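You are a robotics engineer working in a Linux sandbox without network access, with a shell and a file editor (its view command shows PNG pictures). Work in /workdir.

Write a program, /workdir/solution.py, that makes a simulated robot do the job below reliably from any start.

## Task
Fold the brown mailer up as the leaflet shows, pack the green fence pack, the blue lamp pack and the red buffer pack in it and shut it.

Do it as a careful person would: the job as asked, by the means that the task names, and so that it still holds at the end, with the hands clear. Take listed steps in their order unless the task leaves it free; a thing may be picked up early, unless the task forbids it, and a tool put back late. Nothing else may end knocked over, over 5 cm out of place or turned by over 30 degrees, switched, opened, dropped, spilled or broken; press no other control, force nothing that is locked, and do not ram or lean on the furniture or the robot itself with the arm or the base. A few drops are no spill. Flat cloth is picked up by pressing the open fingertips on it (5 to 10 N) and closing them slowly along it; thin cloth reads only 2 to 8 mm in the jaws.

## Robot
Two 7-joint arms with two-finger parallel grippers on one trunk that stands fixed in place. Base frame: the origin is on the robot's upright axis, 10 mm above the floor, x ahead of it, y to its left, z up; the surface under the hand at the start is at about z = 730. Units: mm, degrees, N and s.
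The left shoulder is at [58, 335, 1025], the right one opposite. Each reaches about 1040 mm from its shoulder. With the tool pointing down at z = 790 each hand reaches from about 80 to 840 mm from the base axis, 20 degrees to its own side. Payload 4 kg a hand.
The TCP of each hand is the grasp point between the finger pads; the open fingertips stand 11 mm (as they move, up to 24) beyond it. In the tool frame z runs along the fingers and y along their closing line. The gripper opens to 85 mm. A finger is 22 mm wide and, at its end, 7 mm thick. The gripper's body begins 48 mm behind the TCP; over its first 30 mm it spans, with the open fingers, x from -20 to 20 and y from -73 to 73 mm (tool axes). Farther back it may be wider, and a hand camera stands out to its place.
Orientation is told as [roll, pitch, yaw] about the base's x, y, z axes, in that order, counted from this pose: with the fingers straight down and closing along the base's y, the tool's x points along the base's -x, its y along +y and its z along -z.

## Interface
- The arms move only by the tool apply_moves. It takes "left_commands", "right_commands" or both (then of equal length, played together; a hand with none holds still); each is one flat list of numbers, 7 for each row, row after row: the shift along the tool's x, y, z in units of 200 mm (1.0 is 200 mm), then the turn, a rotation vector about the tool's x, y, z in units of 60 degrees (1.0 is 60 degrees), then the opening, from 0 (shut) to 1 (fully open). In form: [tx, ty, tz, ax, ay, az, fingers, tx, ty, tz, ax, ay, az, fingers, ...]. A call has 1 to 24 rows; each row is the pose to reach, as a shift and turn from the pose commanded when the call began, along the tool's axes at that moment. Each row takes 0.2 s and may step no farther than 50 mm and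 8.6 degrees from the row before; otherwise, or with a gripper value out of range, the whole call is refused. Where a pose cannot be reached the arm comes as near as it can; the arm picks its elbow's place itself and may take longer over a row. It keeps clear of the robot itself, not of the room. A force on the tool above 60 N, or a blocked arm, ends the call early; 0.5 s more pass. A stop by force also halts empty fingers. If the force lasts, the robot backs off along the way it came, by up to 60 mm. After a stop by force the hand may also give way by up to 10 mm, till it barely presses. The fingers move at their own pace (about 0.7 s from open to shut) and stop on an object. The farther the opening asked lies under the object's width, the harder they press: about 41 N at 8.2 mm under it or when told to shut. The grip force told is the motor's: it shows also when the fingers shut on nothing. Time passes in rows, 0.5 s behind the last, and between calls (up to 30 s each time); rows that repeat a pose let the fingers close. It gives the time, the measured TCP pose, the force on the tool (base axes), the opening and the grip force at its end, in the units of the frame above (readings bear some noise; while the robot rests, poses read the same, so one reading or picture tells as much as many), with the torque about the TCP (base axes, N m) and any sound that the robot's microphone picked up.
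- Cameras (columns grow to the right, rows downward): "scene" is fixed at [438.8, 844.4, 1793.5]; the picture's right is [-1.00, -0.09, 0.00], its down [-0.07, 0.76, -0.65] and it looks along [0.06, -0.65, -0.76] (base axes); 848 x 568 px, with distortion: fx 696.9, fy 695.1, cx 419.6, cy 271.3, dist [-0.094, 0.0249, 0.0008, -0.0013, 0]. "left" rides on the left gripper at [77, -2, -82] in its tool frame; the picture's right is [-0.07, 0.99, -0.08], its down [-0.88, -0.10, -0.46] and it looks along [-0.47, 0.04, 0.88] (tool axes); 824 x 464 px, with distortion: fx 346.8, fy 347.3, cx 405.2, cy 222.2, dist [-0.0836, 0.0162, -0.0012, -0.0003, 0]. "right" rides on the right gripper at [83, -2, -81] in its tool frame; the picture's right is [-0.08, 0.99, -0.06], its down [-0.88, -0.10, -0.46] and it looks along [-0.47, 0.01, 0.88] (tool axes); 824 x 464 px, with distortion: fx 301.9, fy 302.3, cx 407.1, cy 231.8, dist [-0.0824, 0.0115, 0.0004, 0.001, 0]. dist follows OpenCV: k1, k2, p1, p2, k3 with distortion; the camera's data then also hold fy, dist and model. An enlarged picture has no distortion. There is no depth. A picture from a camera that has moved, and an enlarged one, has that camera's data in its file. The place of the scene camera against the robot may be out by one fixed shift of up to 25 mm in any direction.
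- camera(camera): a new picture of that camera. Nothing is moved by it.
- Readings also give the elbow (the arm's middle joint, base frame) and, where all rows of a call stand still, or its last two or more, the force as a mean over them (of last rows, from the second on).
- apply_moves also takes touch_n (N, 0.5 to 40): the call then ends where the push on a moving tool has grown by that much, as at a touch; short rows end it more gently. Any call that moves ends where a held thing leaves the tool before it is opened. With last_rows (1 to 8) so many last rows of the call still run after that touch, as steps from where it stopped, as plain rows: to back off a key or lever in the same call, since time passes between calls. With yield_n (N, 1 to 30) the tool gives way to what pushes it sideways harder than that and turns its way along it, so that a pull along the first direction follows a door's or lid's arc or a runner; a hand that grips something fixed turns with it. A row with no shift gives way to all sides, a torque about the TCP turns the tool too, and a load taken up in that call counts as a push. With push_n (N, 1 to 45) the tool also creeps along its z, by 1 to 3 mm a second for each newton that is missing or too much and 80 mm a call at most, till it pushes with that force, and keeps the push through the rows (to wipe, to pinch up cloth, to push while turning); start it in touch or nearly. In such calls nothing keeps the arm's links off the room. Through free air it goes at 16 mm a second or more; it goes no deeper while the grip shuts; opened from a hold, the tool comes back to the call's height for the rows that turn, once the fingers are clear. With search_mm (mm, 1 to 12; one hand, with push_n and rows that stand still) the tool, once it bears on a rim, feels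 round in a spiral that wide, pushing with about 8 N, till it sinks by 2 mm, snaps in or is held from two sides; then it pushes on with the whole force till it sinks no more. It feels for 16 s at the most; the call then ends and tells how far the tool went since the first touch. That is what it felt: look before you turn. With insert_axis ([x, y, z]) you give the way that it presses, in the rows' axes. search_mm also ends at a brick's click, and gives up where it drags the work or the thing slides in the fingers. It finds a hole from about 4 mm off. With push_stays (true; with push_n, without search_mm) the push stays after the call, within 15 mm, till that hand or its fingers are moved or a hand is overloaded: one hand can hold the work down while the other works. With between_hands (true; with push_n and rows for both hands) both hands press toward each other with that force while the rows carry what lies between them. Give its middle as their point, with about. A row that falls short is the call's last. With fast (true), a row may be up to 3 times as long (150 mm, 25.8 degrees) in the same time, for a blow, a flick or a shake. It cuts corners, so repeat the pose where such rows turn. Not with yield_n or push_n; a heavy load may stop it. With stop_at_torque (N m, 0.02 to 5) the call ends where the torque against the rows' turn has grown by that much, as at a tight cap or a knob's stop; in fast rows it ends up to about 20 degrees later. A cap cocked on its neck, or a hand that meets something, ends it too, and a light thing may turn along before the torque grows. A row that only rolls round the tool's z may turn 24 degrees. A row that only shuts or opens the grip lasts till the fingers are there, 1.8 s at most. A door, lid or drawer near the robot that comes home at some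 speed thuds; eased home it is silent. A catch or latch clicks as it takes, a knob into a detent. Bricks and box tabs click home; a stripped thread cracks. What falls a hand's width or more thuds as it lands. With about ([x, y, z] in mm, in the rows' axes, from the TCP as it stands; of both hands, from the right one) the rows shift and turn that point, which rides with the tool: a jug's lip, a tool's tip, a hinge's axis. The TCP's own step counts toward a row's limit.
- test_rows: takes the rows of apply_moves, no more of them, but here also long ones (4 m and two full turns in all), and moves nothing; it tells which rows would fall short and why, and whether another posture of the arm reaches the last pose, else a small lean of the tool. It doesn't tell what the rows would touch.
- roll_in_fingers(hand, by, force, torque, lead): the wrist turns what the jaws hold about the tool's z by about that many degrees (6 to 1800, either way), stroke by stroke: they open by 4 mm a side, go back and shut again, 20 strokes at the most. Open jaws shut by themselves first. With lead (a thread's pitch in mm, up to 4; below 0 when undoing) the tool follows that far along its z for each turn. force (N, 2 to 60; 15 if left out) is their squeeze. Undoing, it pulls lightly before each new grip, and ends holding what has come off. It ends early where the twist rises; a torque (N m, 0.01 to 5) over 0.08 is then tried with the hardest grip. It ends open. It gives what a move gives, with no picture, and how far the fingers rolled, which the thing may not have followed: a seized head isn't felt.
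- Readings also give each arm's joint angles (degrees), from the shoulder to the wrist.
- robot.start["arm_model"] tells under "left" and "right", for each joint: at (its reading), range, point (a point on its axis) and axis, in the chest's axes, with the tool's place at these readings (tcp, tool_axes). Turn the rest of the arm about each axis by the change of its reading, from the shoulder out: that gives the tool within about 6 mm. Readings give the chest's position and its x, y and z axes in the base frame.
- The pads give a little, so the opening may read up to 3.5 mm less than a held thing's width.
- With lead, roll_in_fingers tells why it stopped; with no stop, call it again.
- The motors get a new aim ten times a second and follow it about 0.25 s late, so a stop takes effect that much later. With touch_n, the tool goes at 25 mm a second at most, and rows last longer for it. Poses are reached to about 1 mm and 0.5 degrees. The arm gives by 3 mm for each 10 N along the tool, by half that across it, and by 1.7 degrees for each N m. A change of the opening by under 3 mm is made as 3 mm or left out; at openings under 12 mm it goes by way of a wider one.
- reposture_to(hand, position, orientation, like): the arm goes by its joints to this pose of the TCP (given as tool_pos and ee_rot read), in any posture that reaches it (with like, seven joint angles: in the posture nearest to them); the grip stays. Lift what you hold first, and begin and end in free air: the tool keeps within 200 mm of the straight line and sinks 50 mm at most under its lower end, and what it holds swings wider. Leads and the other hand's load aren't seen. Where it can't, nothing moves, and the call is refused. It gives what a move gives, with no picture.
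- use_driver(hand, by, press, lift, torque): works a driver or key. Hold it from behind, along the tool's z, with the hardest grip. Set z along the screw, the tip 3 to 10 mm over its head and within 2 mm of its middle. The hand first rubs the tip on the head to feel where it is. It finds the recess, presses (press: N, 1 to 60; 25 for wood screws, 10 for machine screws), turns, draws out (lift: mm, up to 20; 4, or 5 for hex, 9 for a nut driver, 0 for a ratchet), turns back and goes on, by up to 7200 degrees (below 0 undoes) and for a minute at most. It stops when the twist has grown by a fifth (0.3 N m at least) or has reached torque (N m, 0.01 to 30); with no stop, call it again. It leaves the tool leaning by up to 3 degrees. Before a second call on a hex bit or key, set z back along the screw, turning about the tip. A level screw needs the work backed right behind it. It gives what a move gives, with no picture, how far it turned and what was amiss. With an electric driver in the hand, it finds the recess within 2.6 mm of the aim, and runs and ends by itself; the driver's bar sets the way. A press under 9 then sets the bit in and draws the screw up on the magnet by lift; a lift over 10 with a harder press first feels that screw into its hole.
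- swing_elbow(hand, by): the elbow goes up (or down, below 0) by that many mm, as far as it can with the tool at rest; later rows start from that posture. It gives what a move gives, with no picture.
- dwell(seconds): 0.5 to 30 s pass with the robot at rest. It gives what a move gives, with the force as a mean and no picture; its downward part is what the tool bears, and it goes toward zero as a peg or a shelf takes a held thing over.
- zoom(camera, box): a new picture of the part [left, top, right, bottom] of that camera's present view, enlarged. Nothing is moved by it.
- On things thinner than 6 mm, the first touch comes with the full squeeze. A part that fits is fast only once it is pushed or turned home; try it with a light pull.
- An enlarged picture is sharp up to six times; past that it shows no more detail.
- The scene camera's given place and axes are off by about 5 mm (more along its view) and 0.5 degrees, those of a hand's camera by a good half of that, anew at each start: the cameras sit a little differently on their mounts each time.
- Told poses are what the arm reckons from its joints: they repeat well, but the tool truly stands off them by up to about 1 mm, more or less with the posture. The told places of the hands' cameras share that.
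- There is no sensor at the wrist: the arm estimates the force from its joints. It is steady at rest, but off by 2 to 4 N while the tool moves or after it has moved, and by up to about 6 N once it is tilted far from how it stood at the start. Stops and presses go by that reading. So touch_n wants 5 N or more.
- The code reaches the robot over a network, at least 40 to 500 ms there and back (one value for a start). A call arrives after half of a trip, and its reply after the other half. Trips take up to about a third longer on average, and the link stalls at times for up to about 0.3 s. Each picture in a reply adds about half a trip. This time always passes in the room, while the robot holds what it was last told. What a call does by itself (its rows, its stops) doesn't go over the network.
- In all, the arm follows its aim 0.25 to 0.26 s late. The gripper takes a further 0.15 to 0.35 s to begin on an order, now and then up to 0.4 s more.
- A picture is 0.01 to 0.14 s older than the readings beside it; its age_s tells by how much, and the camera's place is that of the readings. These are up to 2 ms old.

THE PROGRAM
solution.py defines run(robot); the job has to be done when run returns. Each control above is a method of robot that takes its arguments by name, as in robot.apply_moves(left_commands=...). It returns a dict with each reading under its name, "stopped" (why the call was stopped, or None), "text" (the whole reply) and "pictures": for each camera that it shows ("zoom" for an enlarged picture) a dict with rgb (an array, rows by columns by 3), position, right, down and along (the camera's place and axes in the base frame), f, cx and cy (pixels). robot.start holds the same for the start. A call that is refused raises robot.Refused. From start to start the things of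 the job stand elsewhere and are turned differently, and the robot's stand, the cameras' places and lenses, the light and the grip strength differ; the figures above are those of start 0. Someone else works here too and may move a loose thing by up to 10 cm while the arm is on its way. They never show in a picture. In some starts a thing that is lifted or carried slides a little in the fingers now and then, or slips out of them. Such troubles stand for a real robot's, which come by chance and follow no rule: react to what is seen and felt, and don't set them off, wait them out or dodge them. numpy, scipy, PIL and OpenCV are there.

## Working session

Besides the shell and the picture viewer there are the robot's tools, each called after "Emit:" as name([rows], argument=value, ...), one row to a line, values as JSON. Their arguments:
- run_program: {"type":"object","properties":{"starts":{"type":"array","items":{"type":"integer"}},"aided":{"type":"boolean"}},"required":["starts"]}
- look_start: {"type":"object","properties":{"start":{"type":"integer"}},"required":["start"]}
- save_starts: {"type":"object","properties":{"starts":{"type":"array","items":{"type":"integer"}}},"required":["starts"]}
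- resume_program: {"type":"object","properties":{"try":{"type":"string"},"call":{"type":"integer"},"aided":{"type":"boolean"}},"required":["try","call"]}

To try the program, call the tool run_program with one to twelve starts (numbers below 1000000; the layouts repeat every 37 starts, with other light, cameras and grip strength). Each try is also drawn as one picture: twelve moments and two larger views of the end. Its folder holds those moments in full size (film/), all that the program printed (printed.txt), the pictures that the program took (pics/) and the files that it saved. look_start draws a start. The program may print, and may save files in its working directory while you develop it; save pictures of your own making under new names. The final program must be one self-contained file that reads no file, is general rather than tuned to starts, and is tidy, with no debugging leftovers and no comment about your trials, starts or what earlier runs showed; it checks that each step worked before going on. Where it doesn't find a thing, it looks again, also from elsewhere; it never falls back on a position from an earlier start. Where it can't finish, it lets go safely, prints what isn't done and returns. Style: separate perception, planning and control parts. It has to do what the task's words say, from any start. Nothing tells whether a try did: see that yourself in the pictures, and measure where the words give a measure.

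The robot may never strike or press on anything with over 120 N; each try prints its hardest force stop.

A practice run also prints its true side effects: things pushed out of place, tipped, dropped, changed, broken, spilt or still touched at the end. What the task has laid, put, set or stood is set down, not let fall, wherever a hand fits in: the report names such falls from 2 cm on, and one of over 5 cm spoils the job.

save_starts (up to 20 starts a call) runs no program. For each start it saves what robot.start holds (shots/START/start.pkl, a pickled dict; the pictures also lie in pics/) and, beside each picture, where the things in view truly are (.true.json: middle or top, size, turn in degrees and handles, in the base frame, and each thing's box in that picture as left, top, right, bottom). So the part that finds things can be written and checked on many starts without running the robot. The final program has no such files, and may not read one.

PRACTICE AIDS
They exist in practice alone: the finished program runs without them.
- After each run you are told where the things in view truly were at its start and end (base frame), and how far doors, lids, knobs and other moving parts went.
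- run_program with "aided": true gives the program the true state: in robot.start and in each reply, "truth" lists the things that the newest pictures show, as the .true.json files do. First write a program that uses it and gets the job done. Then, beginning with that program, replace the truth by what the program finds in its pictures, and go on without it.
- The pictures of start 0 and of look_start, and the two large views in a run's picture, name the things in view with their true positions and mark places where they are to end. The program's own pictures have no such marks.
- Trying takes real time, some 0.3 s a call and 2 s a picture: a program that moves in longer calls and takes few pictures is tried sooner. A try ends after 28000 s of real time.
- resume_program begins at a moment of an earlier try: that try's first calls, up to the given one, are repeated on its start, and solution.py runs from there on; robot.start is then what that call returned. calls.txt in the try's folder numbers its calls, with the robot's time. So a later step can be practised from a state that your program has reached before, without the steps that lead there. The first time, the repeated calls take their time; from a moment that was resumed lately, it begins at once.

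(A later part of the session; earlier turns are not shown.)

View /workdir/tmp/a.png

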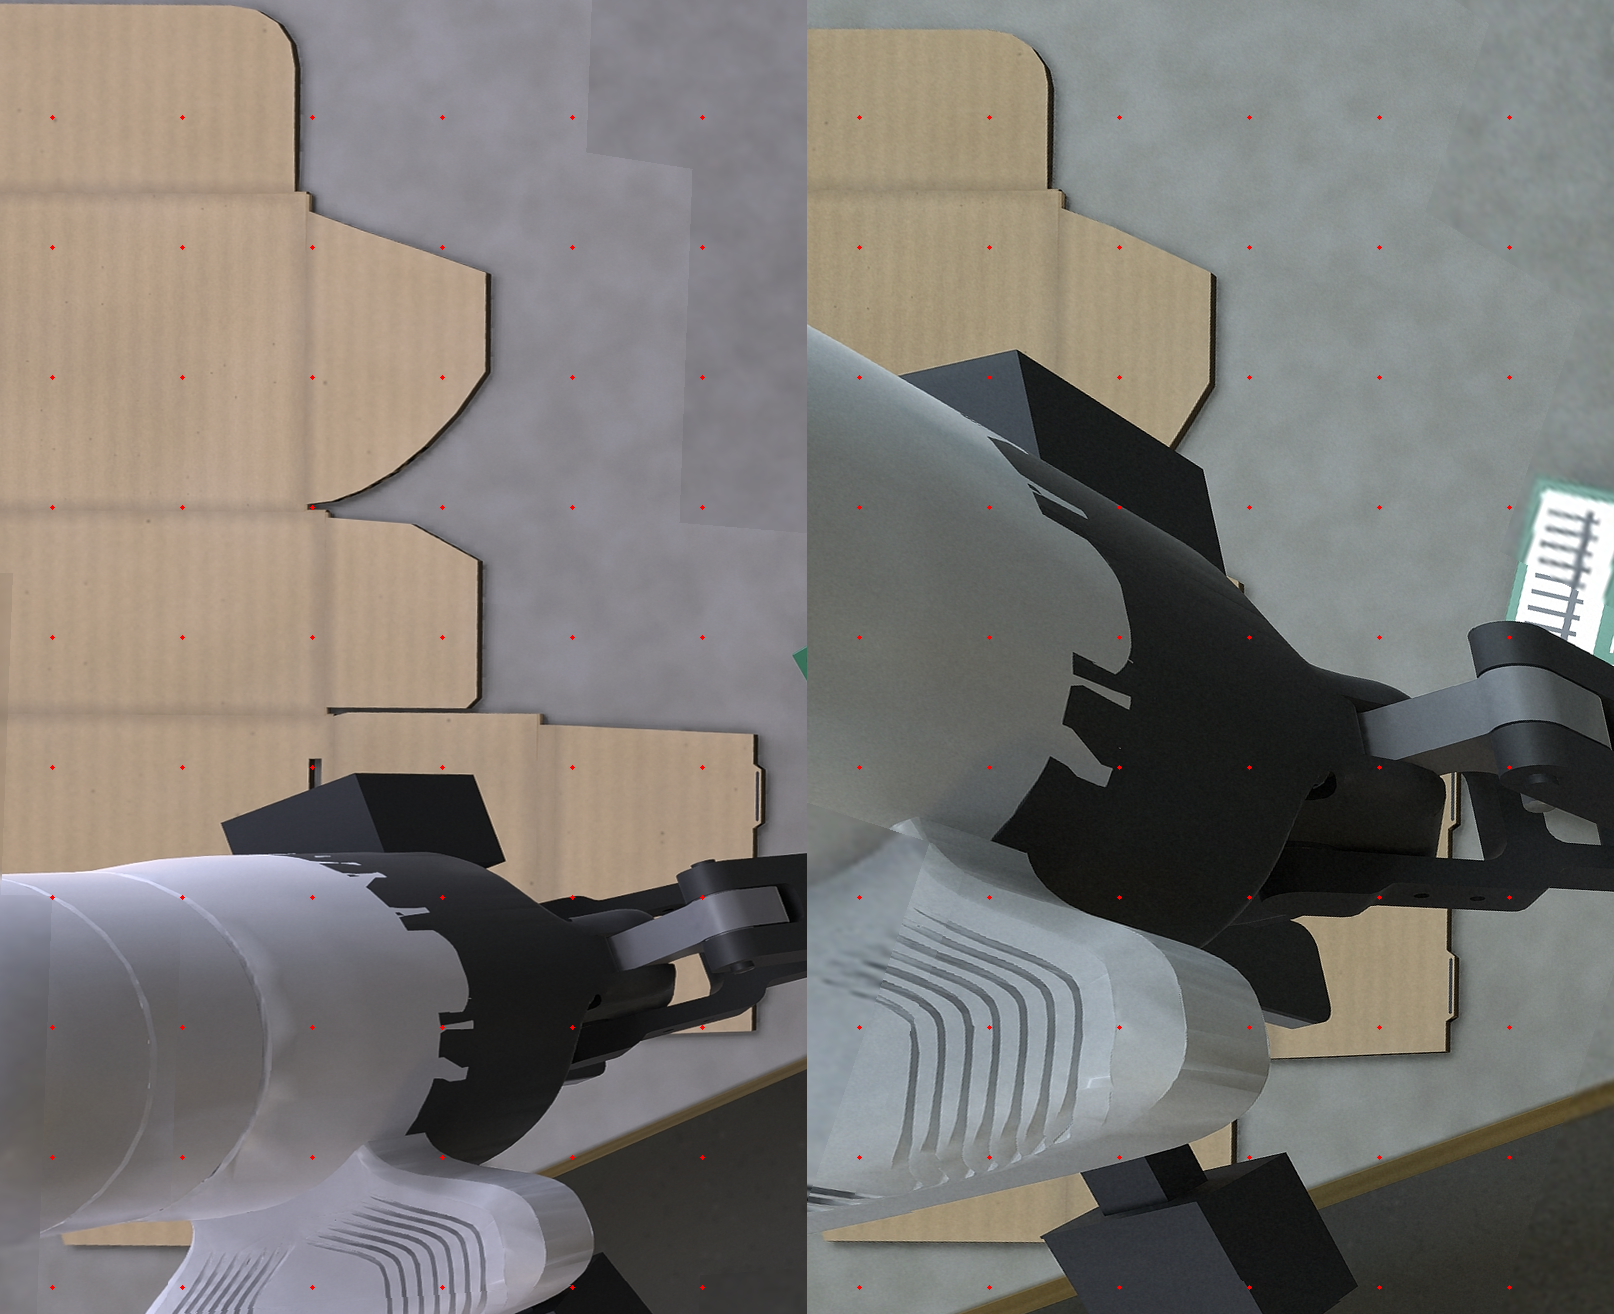

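```bash
cd /workdir && cat dev/lib0.py && cat dev/e.py && cat dev/mk && ls dev tmp | head -100 && ls
```

```text
import numpy as np, cv2
from scipy.spatial.transform import Rotation as Rot
DOWN=np.diag([-1.,1.,-1.])
HANDS=('left','right')
def unit(v):
    v=np.asarray(v,float); return v/np.linalg.norm(v)
def rot(axis,deg): return Rot.from_rotvec(unit(axis)*np.radians(deg)).as_matrix()
def rz(d): return rot([0,0,1],d)
class Short(Exception): pass
class Arms:
    def __init__(s,robot):
        s.r=robot; s.last=robot.start; s.cmd={}; s.n=0; s.T={}
        if 'left_tool_pos' not in s.last: s.last=robot.dwell(seconds=0.5); s.n+=1
        for h in HANDS:
            p,R=s.meas(h); w=s.last[h+'_width']; s.cmd[h]=(p,R,0 if w<4 else min(85,w))
    def meas(s,h):
        return np.array(s.last[h+'_tool_pos'],float), Rot.from_euler('xyz',s.last[h+'_ee_rot'],degrees=True).as_matrix()@DOWN
    def force(s,h): return np.array(s.last[h+'_ft_force'])
    def move(s,paths,step=45,turn=8,**kw):
        n=max(len(v) for v in paths.values()); rows={h:[] for h in paths}; cur={h:s.cmd[h] for h in paths}
        for i in range(n):
            nxt={h:paths[h][min(i,len(paths[h])-1)] for h in paths}; k=1; rv={}
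            for h in paths:
                rv[h]=Rot.from_matrix(cur[h][1].T@nxt[h][1]).as_rotvec()
                k=max(k,int(np.ceil(np.linalg.norm(nxt[h][0]-cur[h][0])/step)),int(np.ceil(np.degrees(np.linalg.norm(rv[h]))/turn)))
            for h in paths:
                for j in range(1,k+1):
                    rows[h].append((cur[h][0]+(nxt[h][0]-cur[h][0])*j/k,cur[h][1]@Rot.from_rotvec(rv[h]*j/k).as_matrix(),nxt[h][2]))
            cur=nxt
        N=len(next(iter(rows.values())))
        a=-24
        while a+24<N:
            args={}; a+=24
            for h in paths:
                p0,R0,_=s.cmd[h]; f=[]
                for p,R,g in rows[h][a:a+24]:
                    f+=list(R0.T@(p-p0)/200)+list(np.degrees(Rot.from_matrix(R0.T@R).as_rotvec())/60)+[min(1,g/85)]
                args[h+'_commands']=[float(x) for x in f]
            s.last=s.r.apply_moves(**args,**kw); s.n+=1
            for h in paths: s.cmd[h]=rows[h][min(a+23,N-1)]
            for l in extra(s.last):
                if not s.last['stopped'] or s.last['stopped'] not in l: print('  !',s.n,l.replace('out of reach, approached as far as the arm can','OOR')[:170])
            for h in paths:
                if h+' hand out of reach' in s.last['text'] and (np.linalg.norm(s.meas(h)[0]-s.cmd[h][0])>3 or np.abs(s.meas(h)[1]-s.cmd[h][1]).max()>.04): raise Short()
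            if not s.last['stopped']:
                with open('log.txt','a') as fo:
                    for h in HANDS: fo.write(repr([h,s.cmd[h][0].tolist(),s.cmd[h][1].tolist(),s.meas(h)[0].tolist(),s.meas(h)[1].tolist(),*[np.array(s.last[h+k]).tolist() for k in ('_ft_force','_ft_torque','_joint angles')]])+'\n')
            else:
                print('  stop',s.n,s.last['stopped'][:24 if 'as was asked' in s.last['stopped'] else 200].split(';')[0])
                for h in paths: s.cmd[h]=(*s.meas(h),s.cmd[h][2])
                if 'held thing left' in s.last['stopped']: a+=int(s.last['stopped'].split()[3])-1-24; continue
                if 'touch_n' not in kw: raise Short()
                return False
        return True
    def sync(s,h): s.cmd[h]=(*s.meas(h),s.cmd[h][2])
    def rep(s,h,p,R,like=None):
        kw={} if like is None else dict(like=like)
        s.last=s.r.reposture_to(hand=h,position=[float(x) for x in p],orientation=[float(x) for x in Rot.from_matrix(R@DOWN).as_euler('xyz',degrees=True)],**kw); s.n+=1
        s.cmd[h]=(np.array(p,float),R,s.cmd[h][2])
    def cam(s,c):
        r=s.r.camera(camera=c); s.n+=1; s.tr(r); return r['pictures'][c]
    def tr(s,r):
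        s.new={t['name']:t for t in r.get('truth',[])}; s.T.update(s.new)
    def zoom(s,c,box):
        r=s.r.zoom(camera=c,box=[int(x) for x in box]); s.n+=1; s.tr(r); return r['pictures']['zoom']
def project(pic,P):
    P=np.asarray(P,float)-pic['position']; z=P@np.array(pic['along']); x=P@np.array(pic['right'])/z; y=P@np.array(pic['down'])/z
    k1,k2,p1,p2,k3=pic.get('dist',[0]*5); r2=x*x+y*y; k=1+r2*(k1+r2*(k2+r2*k3))
    return np.stack([pic['cx']+pic['f']*(x*k+2*p1*x*y+p2*(r2+2*x*x)),pic['cy']+pic.get('fy',pic['f'])*(y*k+p1*(r2+2*y*y)+2*p2*x*y)],-1)
def zbox(pic,P,half):
    c=project(pic,P); d=(np.asarray(P)-pic['position'])@np.array(pic['along']); h,w=pic['rgb'].shape[:2]
    a=min(half*pic['f']/d,w/2); b=a*h/w; x=np.clip(c[0],a,w-a); y=np.clip(c[1],b,h-b)
    return [x-a,y-b,x+a,y+b]
np.set_printoptions(precision=1,suppress=True,linewidth=200)
def tiplen(g): return 24-56.94+np.sqrt(57.15**2-(g/2*0.975-4.9)**2)
U,V,Z=np.eye(3)
def ori(x,z=-Z):
    z=unit(z); x=unit(np.asarray(x,float)-z*(np.asarray(x,float)@z)); return np.stack([x,np.cross(z,x),z],1)
def sd(a): return np.sin(np.radians(a))
def cd(a): return np.cos(np.radians(a))
class Frame:
    def __init__(s,o,yaw): s.o=np.array(o,float); s.yaw=yaw; s.R=rz(yaw)
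    def w(s,p): return s.o+np.asarray(p,float)@s.R.T
    def l(s,p): return (np.asarray(p,float)-s.o)@s.R
    def pose(s,p,R,g=0,off=(0,0,0)):
        R=s.R@R; return (s.w(p)-R@(np.array(off,float)+[0,0,tiplen(g)]),R,g)
    def tip(s,A,h):
        p,R=A.meas(h); return s.l(p+R[:,2]*tiplen(A.last[h+'_width']))
SH={'front wall':'F','back wall':'B','lid':'lid','left front ear':'lfe','right front ear':'rfe','left back ear':'lbe','right back ear':'rbe','left outer wall':'lo','right outer wall':'ro','left wall top':'lt','right wall top':'rt','left inner wall':'li','right inner wall':'ri','left lid wing':'lw','right lid wing':'rw'}
def rep(A,B,tag='',hands=HANDS):
    s=f'{A.n} {tag}:'
    for h in hands: s+=f" {h[0].upper()}{B.tip(A,h)} f{np.round(A.force(h)@B.R).astype(int)}"
    for t in A.last.get('truth',[]):
        if t['name']=='brown mailer': s+=f" box{np.round(B.l(t['centre'])).astype(int)}{t['yaw']-B.yaw:.0f}/{t['tilt']}"
        if 'now' in t and abs(t['now'])>0.6: s+=f" {SH.get(t['name'][13:],t['name'][13:])}={t['now']:.0f}"
    for k in A.last:
        if 'sound' in k or 'heard' in k: s+=f' [{A.last[k]}]'
    print(' '.join(s.split()))
def look(A,B,sc,p=(0,0,40),half=260): return A.zoom('scene',zbox(sc,B.w(p),half))
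def dwell(A,t):
    A.last=A.r.dwell(seconds=t); A.n+=1
def ang(A,n): return {t['name']:t for t in A.last['truth']}.get('brown mailer '+n,{}).get('now')
def hold(A,B,h,p,R,g,N=25):
    P=B.pose; p=np.array(p,float)
    A.move({h:[P(p+[0,0,12],R,g)]}); f0=A.force(h)
    A.move({h:[P(p,R,g),P(p-[0,0,N*.55],R,g)]},step=4)
    f=A.force(h)-f0; c=A.cmd[h]
    A.move({h:[(c[0]+[f[0]*.35,f[1]*.35,(f[2]-N)*.5],c[1],c[2])]}); rep(A,B,'hold',[h])
def extra(r): return [l for l in r['text'].split('\n') if not l.startswith(('t:','left_','right_','chest')) and 'joints allow' not in l]
def test(A,paths):
    args={}
    for h in paths:
        p0,R0,_=A.cmd[h]; f=[]
        for p,R,g in paths[h]: f+=list(R0.T@(p-p0)/200)+list(np.degrees(Rot.from_matrix(R0.T@R).as_rotvec())/60)+[min(1,g/85)]
        args[h+'_commands']=[float(x) for x in f]
    A.n+=1; return A.r.test_rows(**args)
def rod(a,t):
    K=np.array([[0,-a[2],a[1]],[a[2],0,-a[0]],[-a[1],a[0],0]]); return np.eye(3)+np.sin(t)*K+(1-np.cos(t))*K@K
class Kin:
    def __init__(s,start,h):
        m=start['arm_model'][h]; C=np.array(start['chest axes']).T; o=np.array(start['chest position'])
        s.q0=np.radians(m['at']); s.lim=np.radians(m['range']); s.P=np.array(m['point'])@C.T+o; s.A=np.array([unit(a) for a in m['axis']])@C.T; s.tcp=C@m['tcp']+o; s.R=C@np.array(m['tool_axes']).T
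    def fk(s,q):
        R=np.eye(3); t=np.zeros(3); P=[];A=[]
        for p,a,d in zip(s.P,s.A,q-s.q0):
            P.append(R@p+t); A.append(R@a); Q=rod(a,d); t=t+R@(p-Q@p); R=R@Q
        P=np.array(P);A=np.array(A); x=R@s.tcp+t
        return x,R@s.R,np.vstack([np.cross(A,x-P).T,A.T]),P
import pickle
def give(A,B,h,F,N=None):
    """box-frame command offset that makes the fingertips exert F (box frame); with N only the part along N is F's size"""
    if not hasattr(A,'K'):
        st=A.r.start if 'arm_model' in A.r.start else START; A.K={k:Kin(st,k) for k in HANDS}
    x,R,J,_=A.K[h].fk(np.radians(A.last[h+'_joint angles'])); z=R[:,2]; Jt=J[:3]+np.cross(J[3:].T,z*20).T
    C=Jt@Jt.T*1.17e-6+.155*np.eye(3)+.145*np.outer(z,z)
    return B.R.T@C@B.R@np.array(F,float)
def hold(A,B,h,p,R,g,N=25):
    P=B.pose; p=np.array(p,float)
    A.move({h:[P(p+[0,0,12],R,g)]}); d=give(A,B,h,-N*Z)
    A.move({h:[P(p,R,g),P(p+d,R,g)]},step=4); rep(A,B,'hold',[h])
START={'arm_model': {'left': {'at': [-18.47, 22.64, -38.94, 93.03, 14.93, 69.7, 156.72], 'range': [[-175.0, 175.0], [-126.0, 126.0], [-175.0, 175.0], [2.0, 145.0], [-175.0, 175.0], [-117.0, 117.0], [-175.0, 175.0]], 'point': [[60.0, 330.0, -128.4], [58.3, 335.1, 0.0], [133.1, 366.8, 194.2], [208.0, 386.6, 389.9], [385.2, 302.6, 318.9], [476.2, 262.8, 282.1], [475.9, 262.6, 114.6]], 'axis': [[0.0, 0.0, -1.0], [-0.3168, 0.9485, 0.0], [0.3651, 0.122, 0.9229], [0.3037, 0.9215, -0.2419], [0.8595, -0.3746, -0.3478], [0.3994, 0.9168, -0.0004], [-0.001, 0.0, -1.0]], 'slides': [False, False, False, False, False, False, False], 'tcp': [475.8, 262.6, -27.4], 'tool_axes': [[-1.0, 0.0046, 0.001], [0.0046, 1.0, 0.0], [-0.001, 0.0, -1.0]]}, 'right': {'at': [-3.32, 18.19, -39.56, 84.16, 11.59, 81.79, 143.52], 'range': [[-175.0, 175.0], [-126.0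, 126.0], [-175.0, 175.0], [2.0, 145.0], [-175.0, 175.0], [-117.0, 117.0], [-175.0, 175.0]], 'point': [[60.0, -330.0, -128.4], [59.7, -335.4, 0.0], [124.9, -345.5, 199.9], [186.9, -344.2, 401.0], [349.1, -216.4, 372.5], [433.3, -153.9, 357.4], [433.2, -153.8, 189.9]], 'axis': [[0.0, 0.0, 1.0], [0.0579, 0.9983, 0.0], [-0.3116, 0.0181, -0.9501], [-0.5595, 0.8046, 0.1988], [-0.7957, -0.5886, 0.1428], [-0.5947, 0.804, 0.0], [0.0, 0.0, 1.0]], 'slides': [False, False, False, False, False, False, False], 'tcp': [433.2, -153.8, 47.9], 'tool_axes': [[-1.0, -0.0002, 0.0], [-0.0002, 1.0, 0.0], [0.0, 0.0, -1.0]]}}, 'chest axes': [[1.0, -0.0001, 0.0], [0.0001, 1.0, 0.0], [0.0, 0.0, 1.0]], 'chest position': [-0.1, 0.1, 1024.9]}
def scoop(A,B,h,E,n,cam,d,name,F=11,lift=8,Ft=2,roll=28,g=50,tilt=7):
    P=B.pose; E=np.array(E,float); e=np.cross(n,Z); d=np.array(d,float)
    def O(t,r,y): return rot(np.cross(d,n),y)@rot(np.cross(Z,d),r)@rot(e,t)@ori(cam)
    R0=ori(cam); off=R0.T@(-n*g/2-d*7); R=O(tilt,0,-2); z0=7*sd(tilt)
    A.move({h:[P(E-n*12+Z*40,R,g,off),P(E-n*9+Z*6,R,g,off)]}); f0=A.force(h)@B.R
    Fo=lambda: f0-A.force(h)@B.R
    G=lambda f: give(A,B,h,f)
    def at(): return B.l(A.meas(h)[0]+A.meas(h)[1]@(off+[0,0,tiplen(g)]))
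    def say(t): print('  ',t,[ang(A,k) for k in name.split(',')],Fo(),at()-E)
    dn=G(-3*Z)
    A.move({h:[P(E+n*k+Z*z0+dn,R,g,off) for k in (-7,-4,-2,0)]+[P(E+Z*z0+dn+G(n*F),R,g,off)]},step=3); say('push')
    C=at(); A.move({h:[P(C+G(n*F),R,g,off)]},step=2); say('push2')
    C=at()+Z*lift
    A.move({h:[P(C+G(n*F+Z*Ft),R,g,off)]},step=2); say('lift')
    A.move({h:[P(C+G(n*F+Z*Ft),O(tilt+5,roll,-2),g,off)]},turn=4,step=4); say('roll')
    A.move({h:[P(C+G(n*F+Z*Ft),O(tilt+5+13*k,roll,-2+22*k),g,off) for k in np.linspace(.2,1,5)]},turn=5); say('under')
    return at,O,off,say,G
def truthframe(A,B):
    T={t['name']:t for t in A.last['truth']}; m=T.get('brown mailer'); d=np.zeros(3)
    for n,t in T.items():
        o=n.replace('right','left')
        if 'right' in n and o in T and 'outer' in n: d+=np.array(t['pivot'])-T[o]['pivot']
    return Frame([*m['centre'][:2],B.o[2]],m['yaw'])
def stick(d,tilt):
    d=unit(d); return ori(d,d*sd(tilt)-Z*cd(tilt))
def survey(A):
    A.move({'left':[(np.array([330.,430,1050]),DOWN,85)],'right':[(np.array([330.,-430,1050]),DOWN,85)]})
    sc=A.cam('scene'); T=A.T; m=T['brown mailer']; d=np.zeros(3)
    for n,t in T.items():
        o=n.replace('right','left')
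        if 'right' in n and o in T:
            for k in ('centre','pivot'): e=np.array(t[k])-T[o][k]; d+=e*np.linalg.norm(e)
    B=Frame([*m['centre'][:2],m['centre'][2]-1.5],np.degrees(np.arctan2(d[1],d[0])) if d.any() else m['yaw']); L,W=m['size'][:2]
    H=np.mean([abs(B.l(T[k]['centre'])[0])-L/2-3.6 for k in T if 'wall top' in k])
    print('frame',B.o,round(B.yaw,1),L,W,round(H,1)); return sc,B,L,W,H

def unhold(A,B,h,up=25):
    p,R=A.meas(h); g=A.cmd[h][2]; A.move({h:[(p,R,g),(p+Z*3,R,g),(p+Z*up,R,g)]})
def ear(B,D,k,s,ph,r=47,z=None):
    L,W,H=D; n=-s*V; e=k*U*cd(ph)+n*sd(ph); M=lambda p:k*U*sd(p)-n*cd(p); m=M(ph)
    b=np.interp(ph,[30,90],[42,8]) if s>0 else 0
    z=np.interp(ph,[0,150],[14,10]) if z is None else z
    return B.pose(np.array([k*(L/2-5),s*(W/2-1.5),z])+e*r+m*11,ori(-M(np.clip(ph,0,118)),-(Z+np.interp(ph,[90,150],[.3,.5])*m+np.tan(np.radians(b))*e)),0)
def side(A,B,D,sc,k,h,hp,v=-25):
    L,W,H=D; P=B.pose; o='left' if h=='right' else 'right'
    A.move({o:[hp(ro=9)]},step=10,turn=3); rep(A,B,'lift')
    def sw(a,r,t,g=0): return P([k*(L/2+r*cd(a)+9*sd(a)),v,1.5+r*sd(a)-9*cd(a)],rot(V,k*t)@rot(U,8)@ori(V),g)
    r=2*H-14
    A.move({h:[sw(15,r+60,50),sw(15,r,50)]}); look(A,B,sc,[0,0,60],300); A.cam('scene')
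    A.move({o:[hp(z=-2)]},step=10,turn=3); rep(A,B,'down')
    A.move({h:[sw(a,r,np.interp(a,[40,90],[50,15])) for a in range(20,91,10)]}); dwell(A,6); rep(A,B,'up')
    def ov(p,r,g): return P([k*(L/2-4-r*sd(p)+7*cd(p)),v,H+r*cd(p)+5*sd(p)],rot(V,k*np.interp(p,[0,60],[15,0]))@rot(U,8)@ori(V),g,ori(V).T@(-k*U*(g/2+3.5)))
    for ps in ((0,15,30,45,60,75,90),(105,120,135)):
        A.move({h:[ov(p,52,50) for p in ps]}); look(A,B,sc,[k*90,0,60],130); A.cam('scene'); dwell(A,.5); rep(A,B,ps[-1])
    R=rot(U,8)@ori(V)
    A.move({h:[P([k*(L/2-g/2),v,20],R,g) for g in (40,30,20,12)]+[P([k*(L/2-4),v,20],R,0)]*4}); print(A.last[h+'_width'],extra(A.last)); rep(A,B,'squeeze'); look(A,B,sc,[k*90,0,60],130); A.cam('scene')
def run(robot):
    A=Arms(robot); sc,B,L,W,H=survey(A); P=B.pose
    pickle.dump((A.T,B.o,B.yaw,L,W,H),open('T.pkl','wb'))
    for p in ([130,-100,0],[180,0,0],[120,150,0],[80,270,0],[-130,-100,0],[-180,0,0],[-120,150,0],[-80,270,0]): look(A,B,sc,p,150)
#!/bin/bash
cd /workdir; cat dev/lib0.py dev/e.py > solution.py
cat >> solution.py <<'X'
_run=run
def run(robot):
    try: _run(robot)
    except Short: print('SHORT')
X
python3 -c "import solution"
dev:
e.py
kin.py
lib0.py
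m.py
mk
u.py

tmp:
a.png
all.png
c.py
g.py
lay.py
leaf.py
o.py
o2.py
dev
pics
runs
shots
solution.py
start0
tmp
```

```bash
cd /workdir && cat dev/m.py dev/u.py dev/kin.py; ls runs | tail -8; ls runs/032_start19 runs/032_start19/pics | head -60; cat runs/032_start19/printed.txt | tail -40; ls runs/032_start19/*.py
```

```text
#!/usr/bin/env python3
"""montage: m.py [run|-] cols width pattern..."""
import sys,glob,os
from PIL import Image, ImageDraw
run=sys.argv[1]; runs=sorted(glob.glob('/workdir/runs/*'),key=lambda s:int(os.path.basename(s).split('_')[0]))
d=runs[-1] if run=='-' else [r for r in runs if os.path.basename(r).startswith(run)][-1]
cols=int(sys.argv[2]); w=int(sys.argv[3]); fs=[]
for p in sys.argv[4:]:
    if p.startswith('film'): fs+=sorted(glob.glob(f'{d}/film/*.png'))
    elif p[0]=='-': fs+=[f for f in sorted(glob.glob(f'{d}/pics/*.png'))][int(p):]
    elif p[0]=='/': fs+=sorted(glob.glob(f'{d}{p}*.png'))
    else: fs+=sorted(glob.glob(f'{d}/pics/*{p}*.png'))
ims=[Image.open(f).convert('RGB') for f in fs]; ims=[i.resize((w,i.height*w//i.width),Image.LANCZOS) for i in ims]; h=max(i.height for i in ims)
W=Image.new('RGB',(w*min(cols,len(ims)),h*((len(ims)+cols-1)//cols)))
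for k,(i,f) in enumerate(zip(ims,fs)):
    ImageDraw.Draw(i).text((3,3),os.path.basename(f)[:-4],fill=(255,255,0)); W.paste(i,(k%cols*w,k//cols*h))
W.save('/workdir/tmp/a.png'); print(d,len(fs))
import json,cv2,numpy as np,glob,os
def rundir(run='-'):
    runs=sorted(glob.glob('/workdir/runs/*'),key=lambda s:int(os.path.basename(s).split('_')[0]))
    return runs[-1] if run=='-' else [r for r in runs if os.path.basename(r).startswith(run)][-1]
def load(f):
    f=f[:-4] if f.endswith('.png') else f
    j=json.load(open(f+'.json')); j={k:np.array(v) if isinstance(v,list) else v for k,v in j.items()}
    j['rgb']=np.ascontiguousarray(cv2.imread(f+'.png')[...,::-1]); return j
import numpy as np, pickle
from lib0 import *
def rod(a,t):
    K=np.array([[0,-a[2],a[1]],[a[2],0,-a[0]],[-a[1],a[0],0]]); return np.eye(3)+np.sin(t)*K+(1-np.cos(t))*K@K
class Kin:
    def __init__(s,start,h):
        m=start['arm_model'][h]; C=np.array(start['chest axes']).T; o=np.array(start['chest position'])
        s.q0=np.radians(m['at']); s.lim=np.radians(m['range']); s.P=np.array(m['point'])@C.T+o; s.A=np.array([unit(a) for a in m['axis']])@C.T; s.tcp=C@m['tcp']+o; s.R=C@np.array(m['tool_axes']).T
    def fk(s,q):
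        R=np.eye(3); t=np.zeros(3); P=[];A=[]
        for p,a,d in zip(s.P,s.A,q-s.q0):
            P.append(R@p+t); A.append(R@a); Q=rod(a,d); t=t+R@(p-Q@p); R=R@Q
        P=np.array(P);A=np.array(A); x=R@s.tcp+t
        return x,R@s.R,np.vstack([np.cross(A,x-P).T,A.T]),P
027_start19
028_start19
029_start19
030_start19
031_start19
032_start19
033_start15
033_start19
runs/032_start19:
calls.txt
film
film.png
log.txt
pics
printed.txt
solution.py

runs/032_start19/pics:
182_scene.json
182_scene.png
191_zoom.json
191_zoom.png
192_scene.json
192_scene.png
197_zoom.json
197_zoom.png
198_scene.json
198_scene.png
204_zoom.json
204_zoom.png
205_scene.json
205_scene.png
210_zoom.json
210_zoom.png
211_scene.json
211_scene.png
216_zoom.json
216_zoom.png
217_scene.json
217_scene.png
222_zoom.json
222_zoom.png
223_scene.json
223_scene.png
226_zoom.json
226_zoom.png
227_scene.json
227_scene.png
230_zoom.json
230_zoom.png
231_scene.json
231_scene.png
4 hold: R[164.8 -25.5 3.2] f[ 0 2 21] box[ 1 -1 2]-0/0 lt=1 li=1 lfe=-1 rfe=89 rbe=88 lbe=-1 rw=8
12 ear: L[-64.7 33.9 11.3] f[ 0 -2 0] box[ 1 -1 2]-0/0 lbe=148 rfe=89 B=71 rbe=88 lt=1 lfe=-1 F=77
13 rel: L[-178.8 1.9 102.5] f[ 0 0 -2] box[ 1 -1 2]-0/0 rfe=89 rbe=88 lbe=88 lt=1 lw=1 li=1 lfe=-1
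18 ear: L[-63.9 -30.8 12.7] f[0 1 2] box[ 1 -1 2]-0/0 lfe=147 rfe=89 lbe=139 F=80 rbe=88 lt=1 B=74
19 rel: L[-179.5 2.2 102.1] f[1 0 0] box[ 1 -1 2]-0/0 rfe=89 rbe=88 lbe=88 lfe=87 lt=1 li=1 lw=1
25 erect: R[90.4 -0.4 80.9] f[-1 2 1] box[ 1 -1 2]-0/0 lfe=87 lbe=88 rfe=89 rbe=88 lt=1 rw=8 li=1 F=80 B=68
26 erect: R[90. -0.3 76.9] f[1 3 2] box[ 1 -1 2]-0/0 lfe=87 lbe=88 rfe=89 rbe=88 lt=1 rw=8 li=1 F=80 B=68
27 erect: R[90.6 -0.7 73. ] f[0 2 2] box[ 1 -1 2]-0/0 lfe=87 lbe=88 rfe=89 rbe=84 lt=1 rw=8 li=1 F=80 B=69
28 erect: R[90.6 -0.9 70.4] f[-2 3 2] box[ 1 -1 2]-0/0 lfe=87 lbe=88 rfe=89 rbe=81 lt=1 rw=8 li=1 F=80 B=70
2.8
32 pinched: L[-100.4 9.5 23.3] f[ 0 0 -2] R[259.6 -25.1 120.2] f[0 2 1] box[2 0 2]-0/0 lfe=90 lbe=90 lt=1 li=1 F=80 B=70 lw=1
33 lift: L[-103.8 8.6 37.8] f[-1 -1 -2] R[259.6 -25.1 120.1] f[0 1 1] box[ 3 2 30]2/8 lfe=88 lbe=89 lo=1 lt=1 li=1 F=80 B=70 lw=1
37 down: L[-99.9 8.7 23.2] f[ 0 -1 4] R[223.4 -25.6 23.9] f[0 3 1] box[3 2 4]2/2 lfe=91 ri=6 lbe=91 lo=2 rt=7 lt=1 ro=13 li=1 F=80 B=70 rfe=88
39 up: L[-100.3 8.6 22.6] f[-1 -1 1] R[114.1 -25.7 121.6] f[0 2 1] box[ 1 -1 2]-0/0 lfe=92 ri=5 lbe=91 lo=1 rt=5 lt=1 rfe=89 ro=87 li=1 F=80 B=71
43 90: L[-100.3 8.5 22.4] f[-1 0 -1] R[ 76.9 -25.9 73.3] f[0 1 4] box[-1 -3 2]-1/0 ri=42 rt=43 lfe=94 lbe=93 rfe=113 ro=94 lt=1 rbe=104 F=80 li=1
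47 135: L[-100.2 8.1 22.5] f[ 1 -2 2] R[ 88.4 -23.8 37.1] f[2 3 7] box[ 1 -3 2]-1/0 ri=81 rfe=105 rt=27 ro=90 lfe=92 lbe=92 rbe=92 lt=1 F=79 li=1 B=71
50.8 []
48 squeeze: L[-98.9 8. 22.4] f[ 3 -2 0] R[ 95.2 -23.6 30.1] f[-8 4 13] box[ 4 -4 2]-1/0 rfe=99 ro=88 ri=95 rt=18 lfe=90 lbe=90 rbe=89 lt=1 F=79 li=1 B=71
runs/032_start19/solution.py
```

View /workdir/start0/pics/000_scene.png

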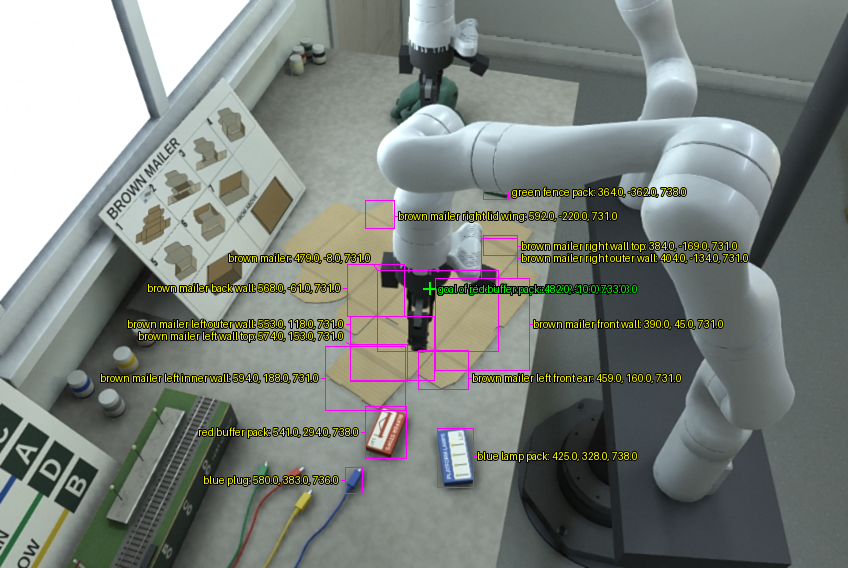

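```bash
cd /workdir && sed -n '/^def run/,$p' runs/032_start19/solution.py; python3 dev/m.py 032 2 800 197_zoom 198_scene 204_zoom 222_zoom 226_zoom 230_zoom
```

```text
def run(robot):
    A=Arms(robot); B=Frame([466,-4,741.5],-92.6); D=L,W,H=211,134,67
    sc=A.cam('scene'); P=B.pose; h='left'; o='right'; k=-1
    c=A.cmd['left']; A.cmd['left']=(c[0]+B.R@give(A,B,'left',-17*Z),c[1],c[2])
    RH=rot(V,30)@ori(V); A.move({o:[P([170,-25,120],RH,0)]}); hold(A,B,o,[165,-25,3],RH,0,20)
    unhold(A,B,h); A.move({h:[P([-250,0,130],ori(U),0),P([-250,100,130],ori(-V),0),ear(B,D,k,1,-20,110,30)]})
    for s in (1,-1):
        if s<0: A.move({h:[P([k*170,-30,120],ori(-k*U),0),P([k*190,-100,120],ori(V),0),ear(B,D,k,s,-25,80,30)]})
        A.move({h:[ear(B,D,k,s,p) for p in range(-30,151,15)]}); look(A,B,sc,[k*80,0,40],160); A.cam('scene'); dwell(A,9); rep(A,B,'ear',[h])
        A.move({h:[ear(B,D,k,s,p,z=7+p/50) for p in range(135,59,-15)]+[P([k*180,0,100],ori(-k*U),0)]}); rep(A,B,'rel',[h])
    RP=rot(U,22)@ori(V); RE=stick(-U,62); ue=L/2-5
    def hp(g=0,z=0,ro=0):
        Q=rot(V,-ro); c=np.array([-L/2,0,0]); return P(c+Q@(np.array([-ue,7,22])-c)+Z*(z+ro*1.5),Q@RP,g)
    er=lambda g,dz: P([ue-10,0,H-1+dz+7],RE,g)
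    A.move({h:[P([-170,-20,130],RP,45),hp(45,70),hp(45)],o:[A.cmd[o]]}); unhold(A,B,o)
    A.move({o:[P([200,0,120],RE,85),er(85,25),er(85,12)]}); look(A,B,sc,[60,0,60],200); A.cam('scene')
    for g,dz in ((72,8),(60,4),(48,0),(40,-3)):
        A.move({o:[er(g,dz+3)]*2+[er(g,dz)]}); rep(A,B,'erect',[o])
    look(A,B,sc,[0,0,60],200); A.cam('scene')
    A.move({h:[hp()]}); print(A.last['left_width'])
    A.move({o:[er(40,25),P([260,-25,120],rot(V,50)@ori(V),0)]}); rep(A,B,'pinched')
    side(A,B,D,sc,1,'right',hp)
_run=run
def run(robot):
    try: _run(robot)
    except Short: print('SHORT')
/workdir/runs/032_start19 6
```

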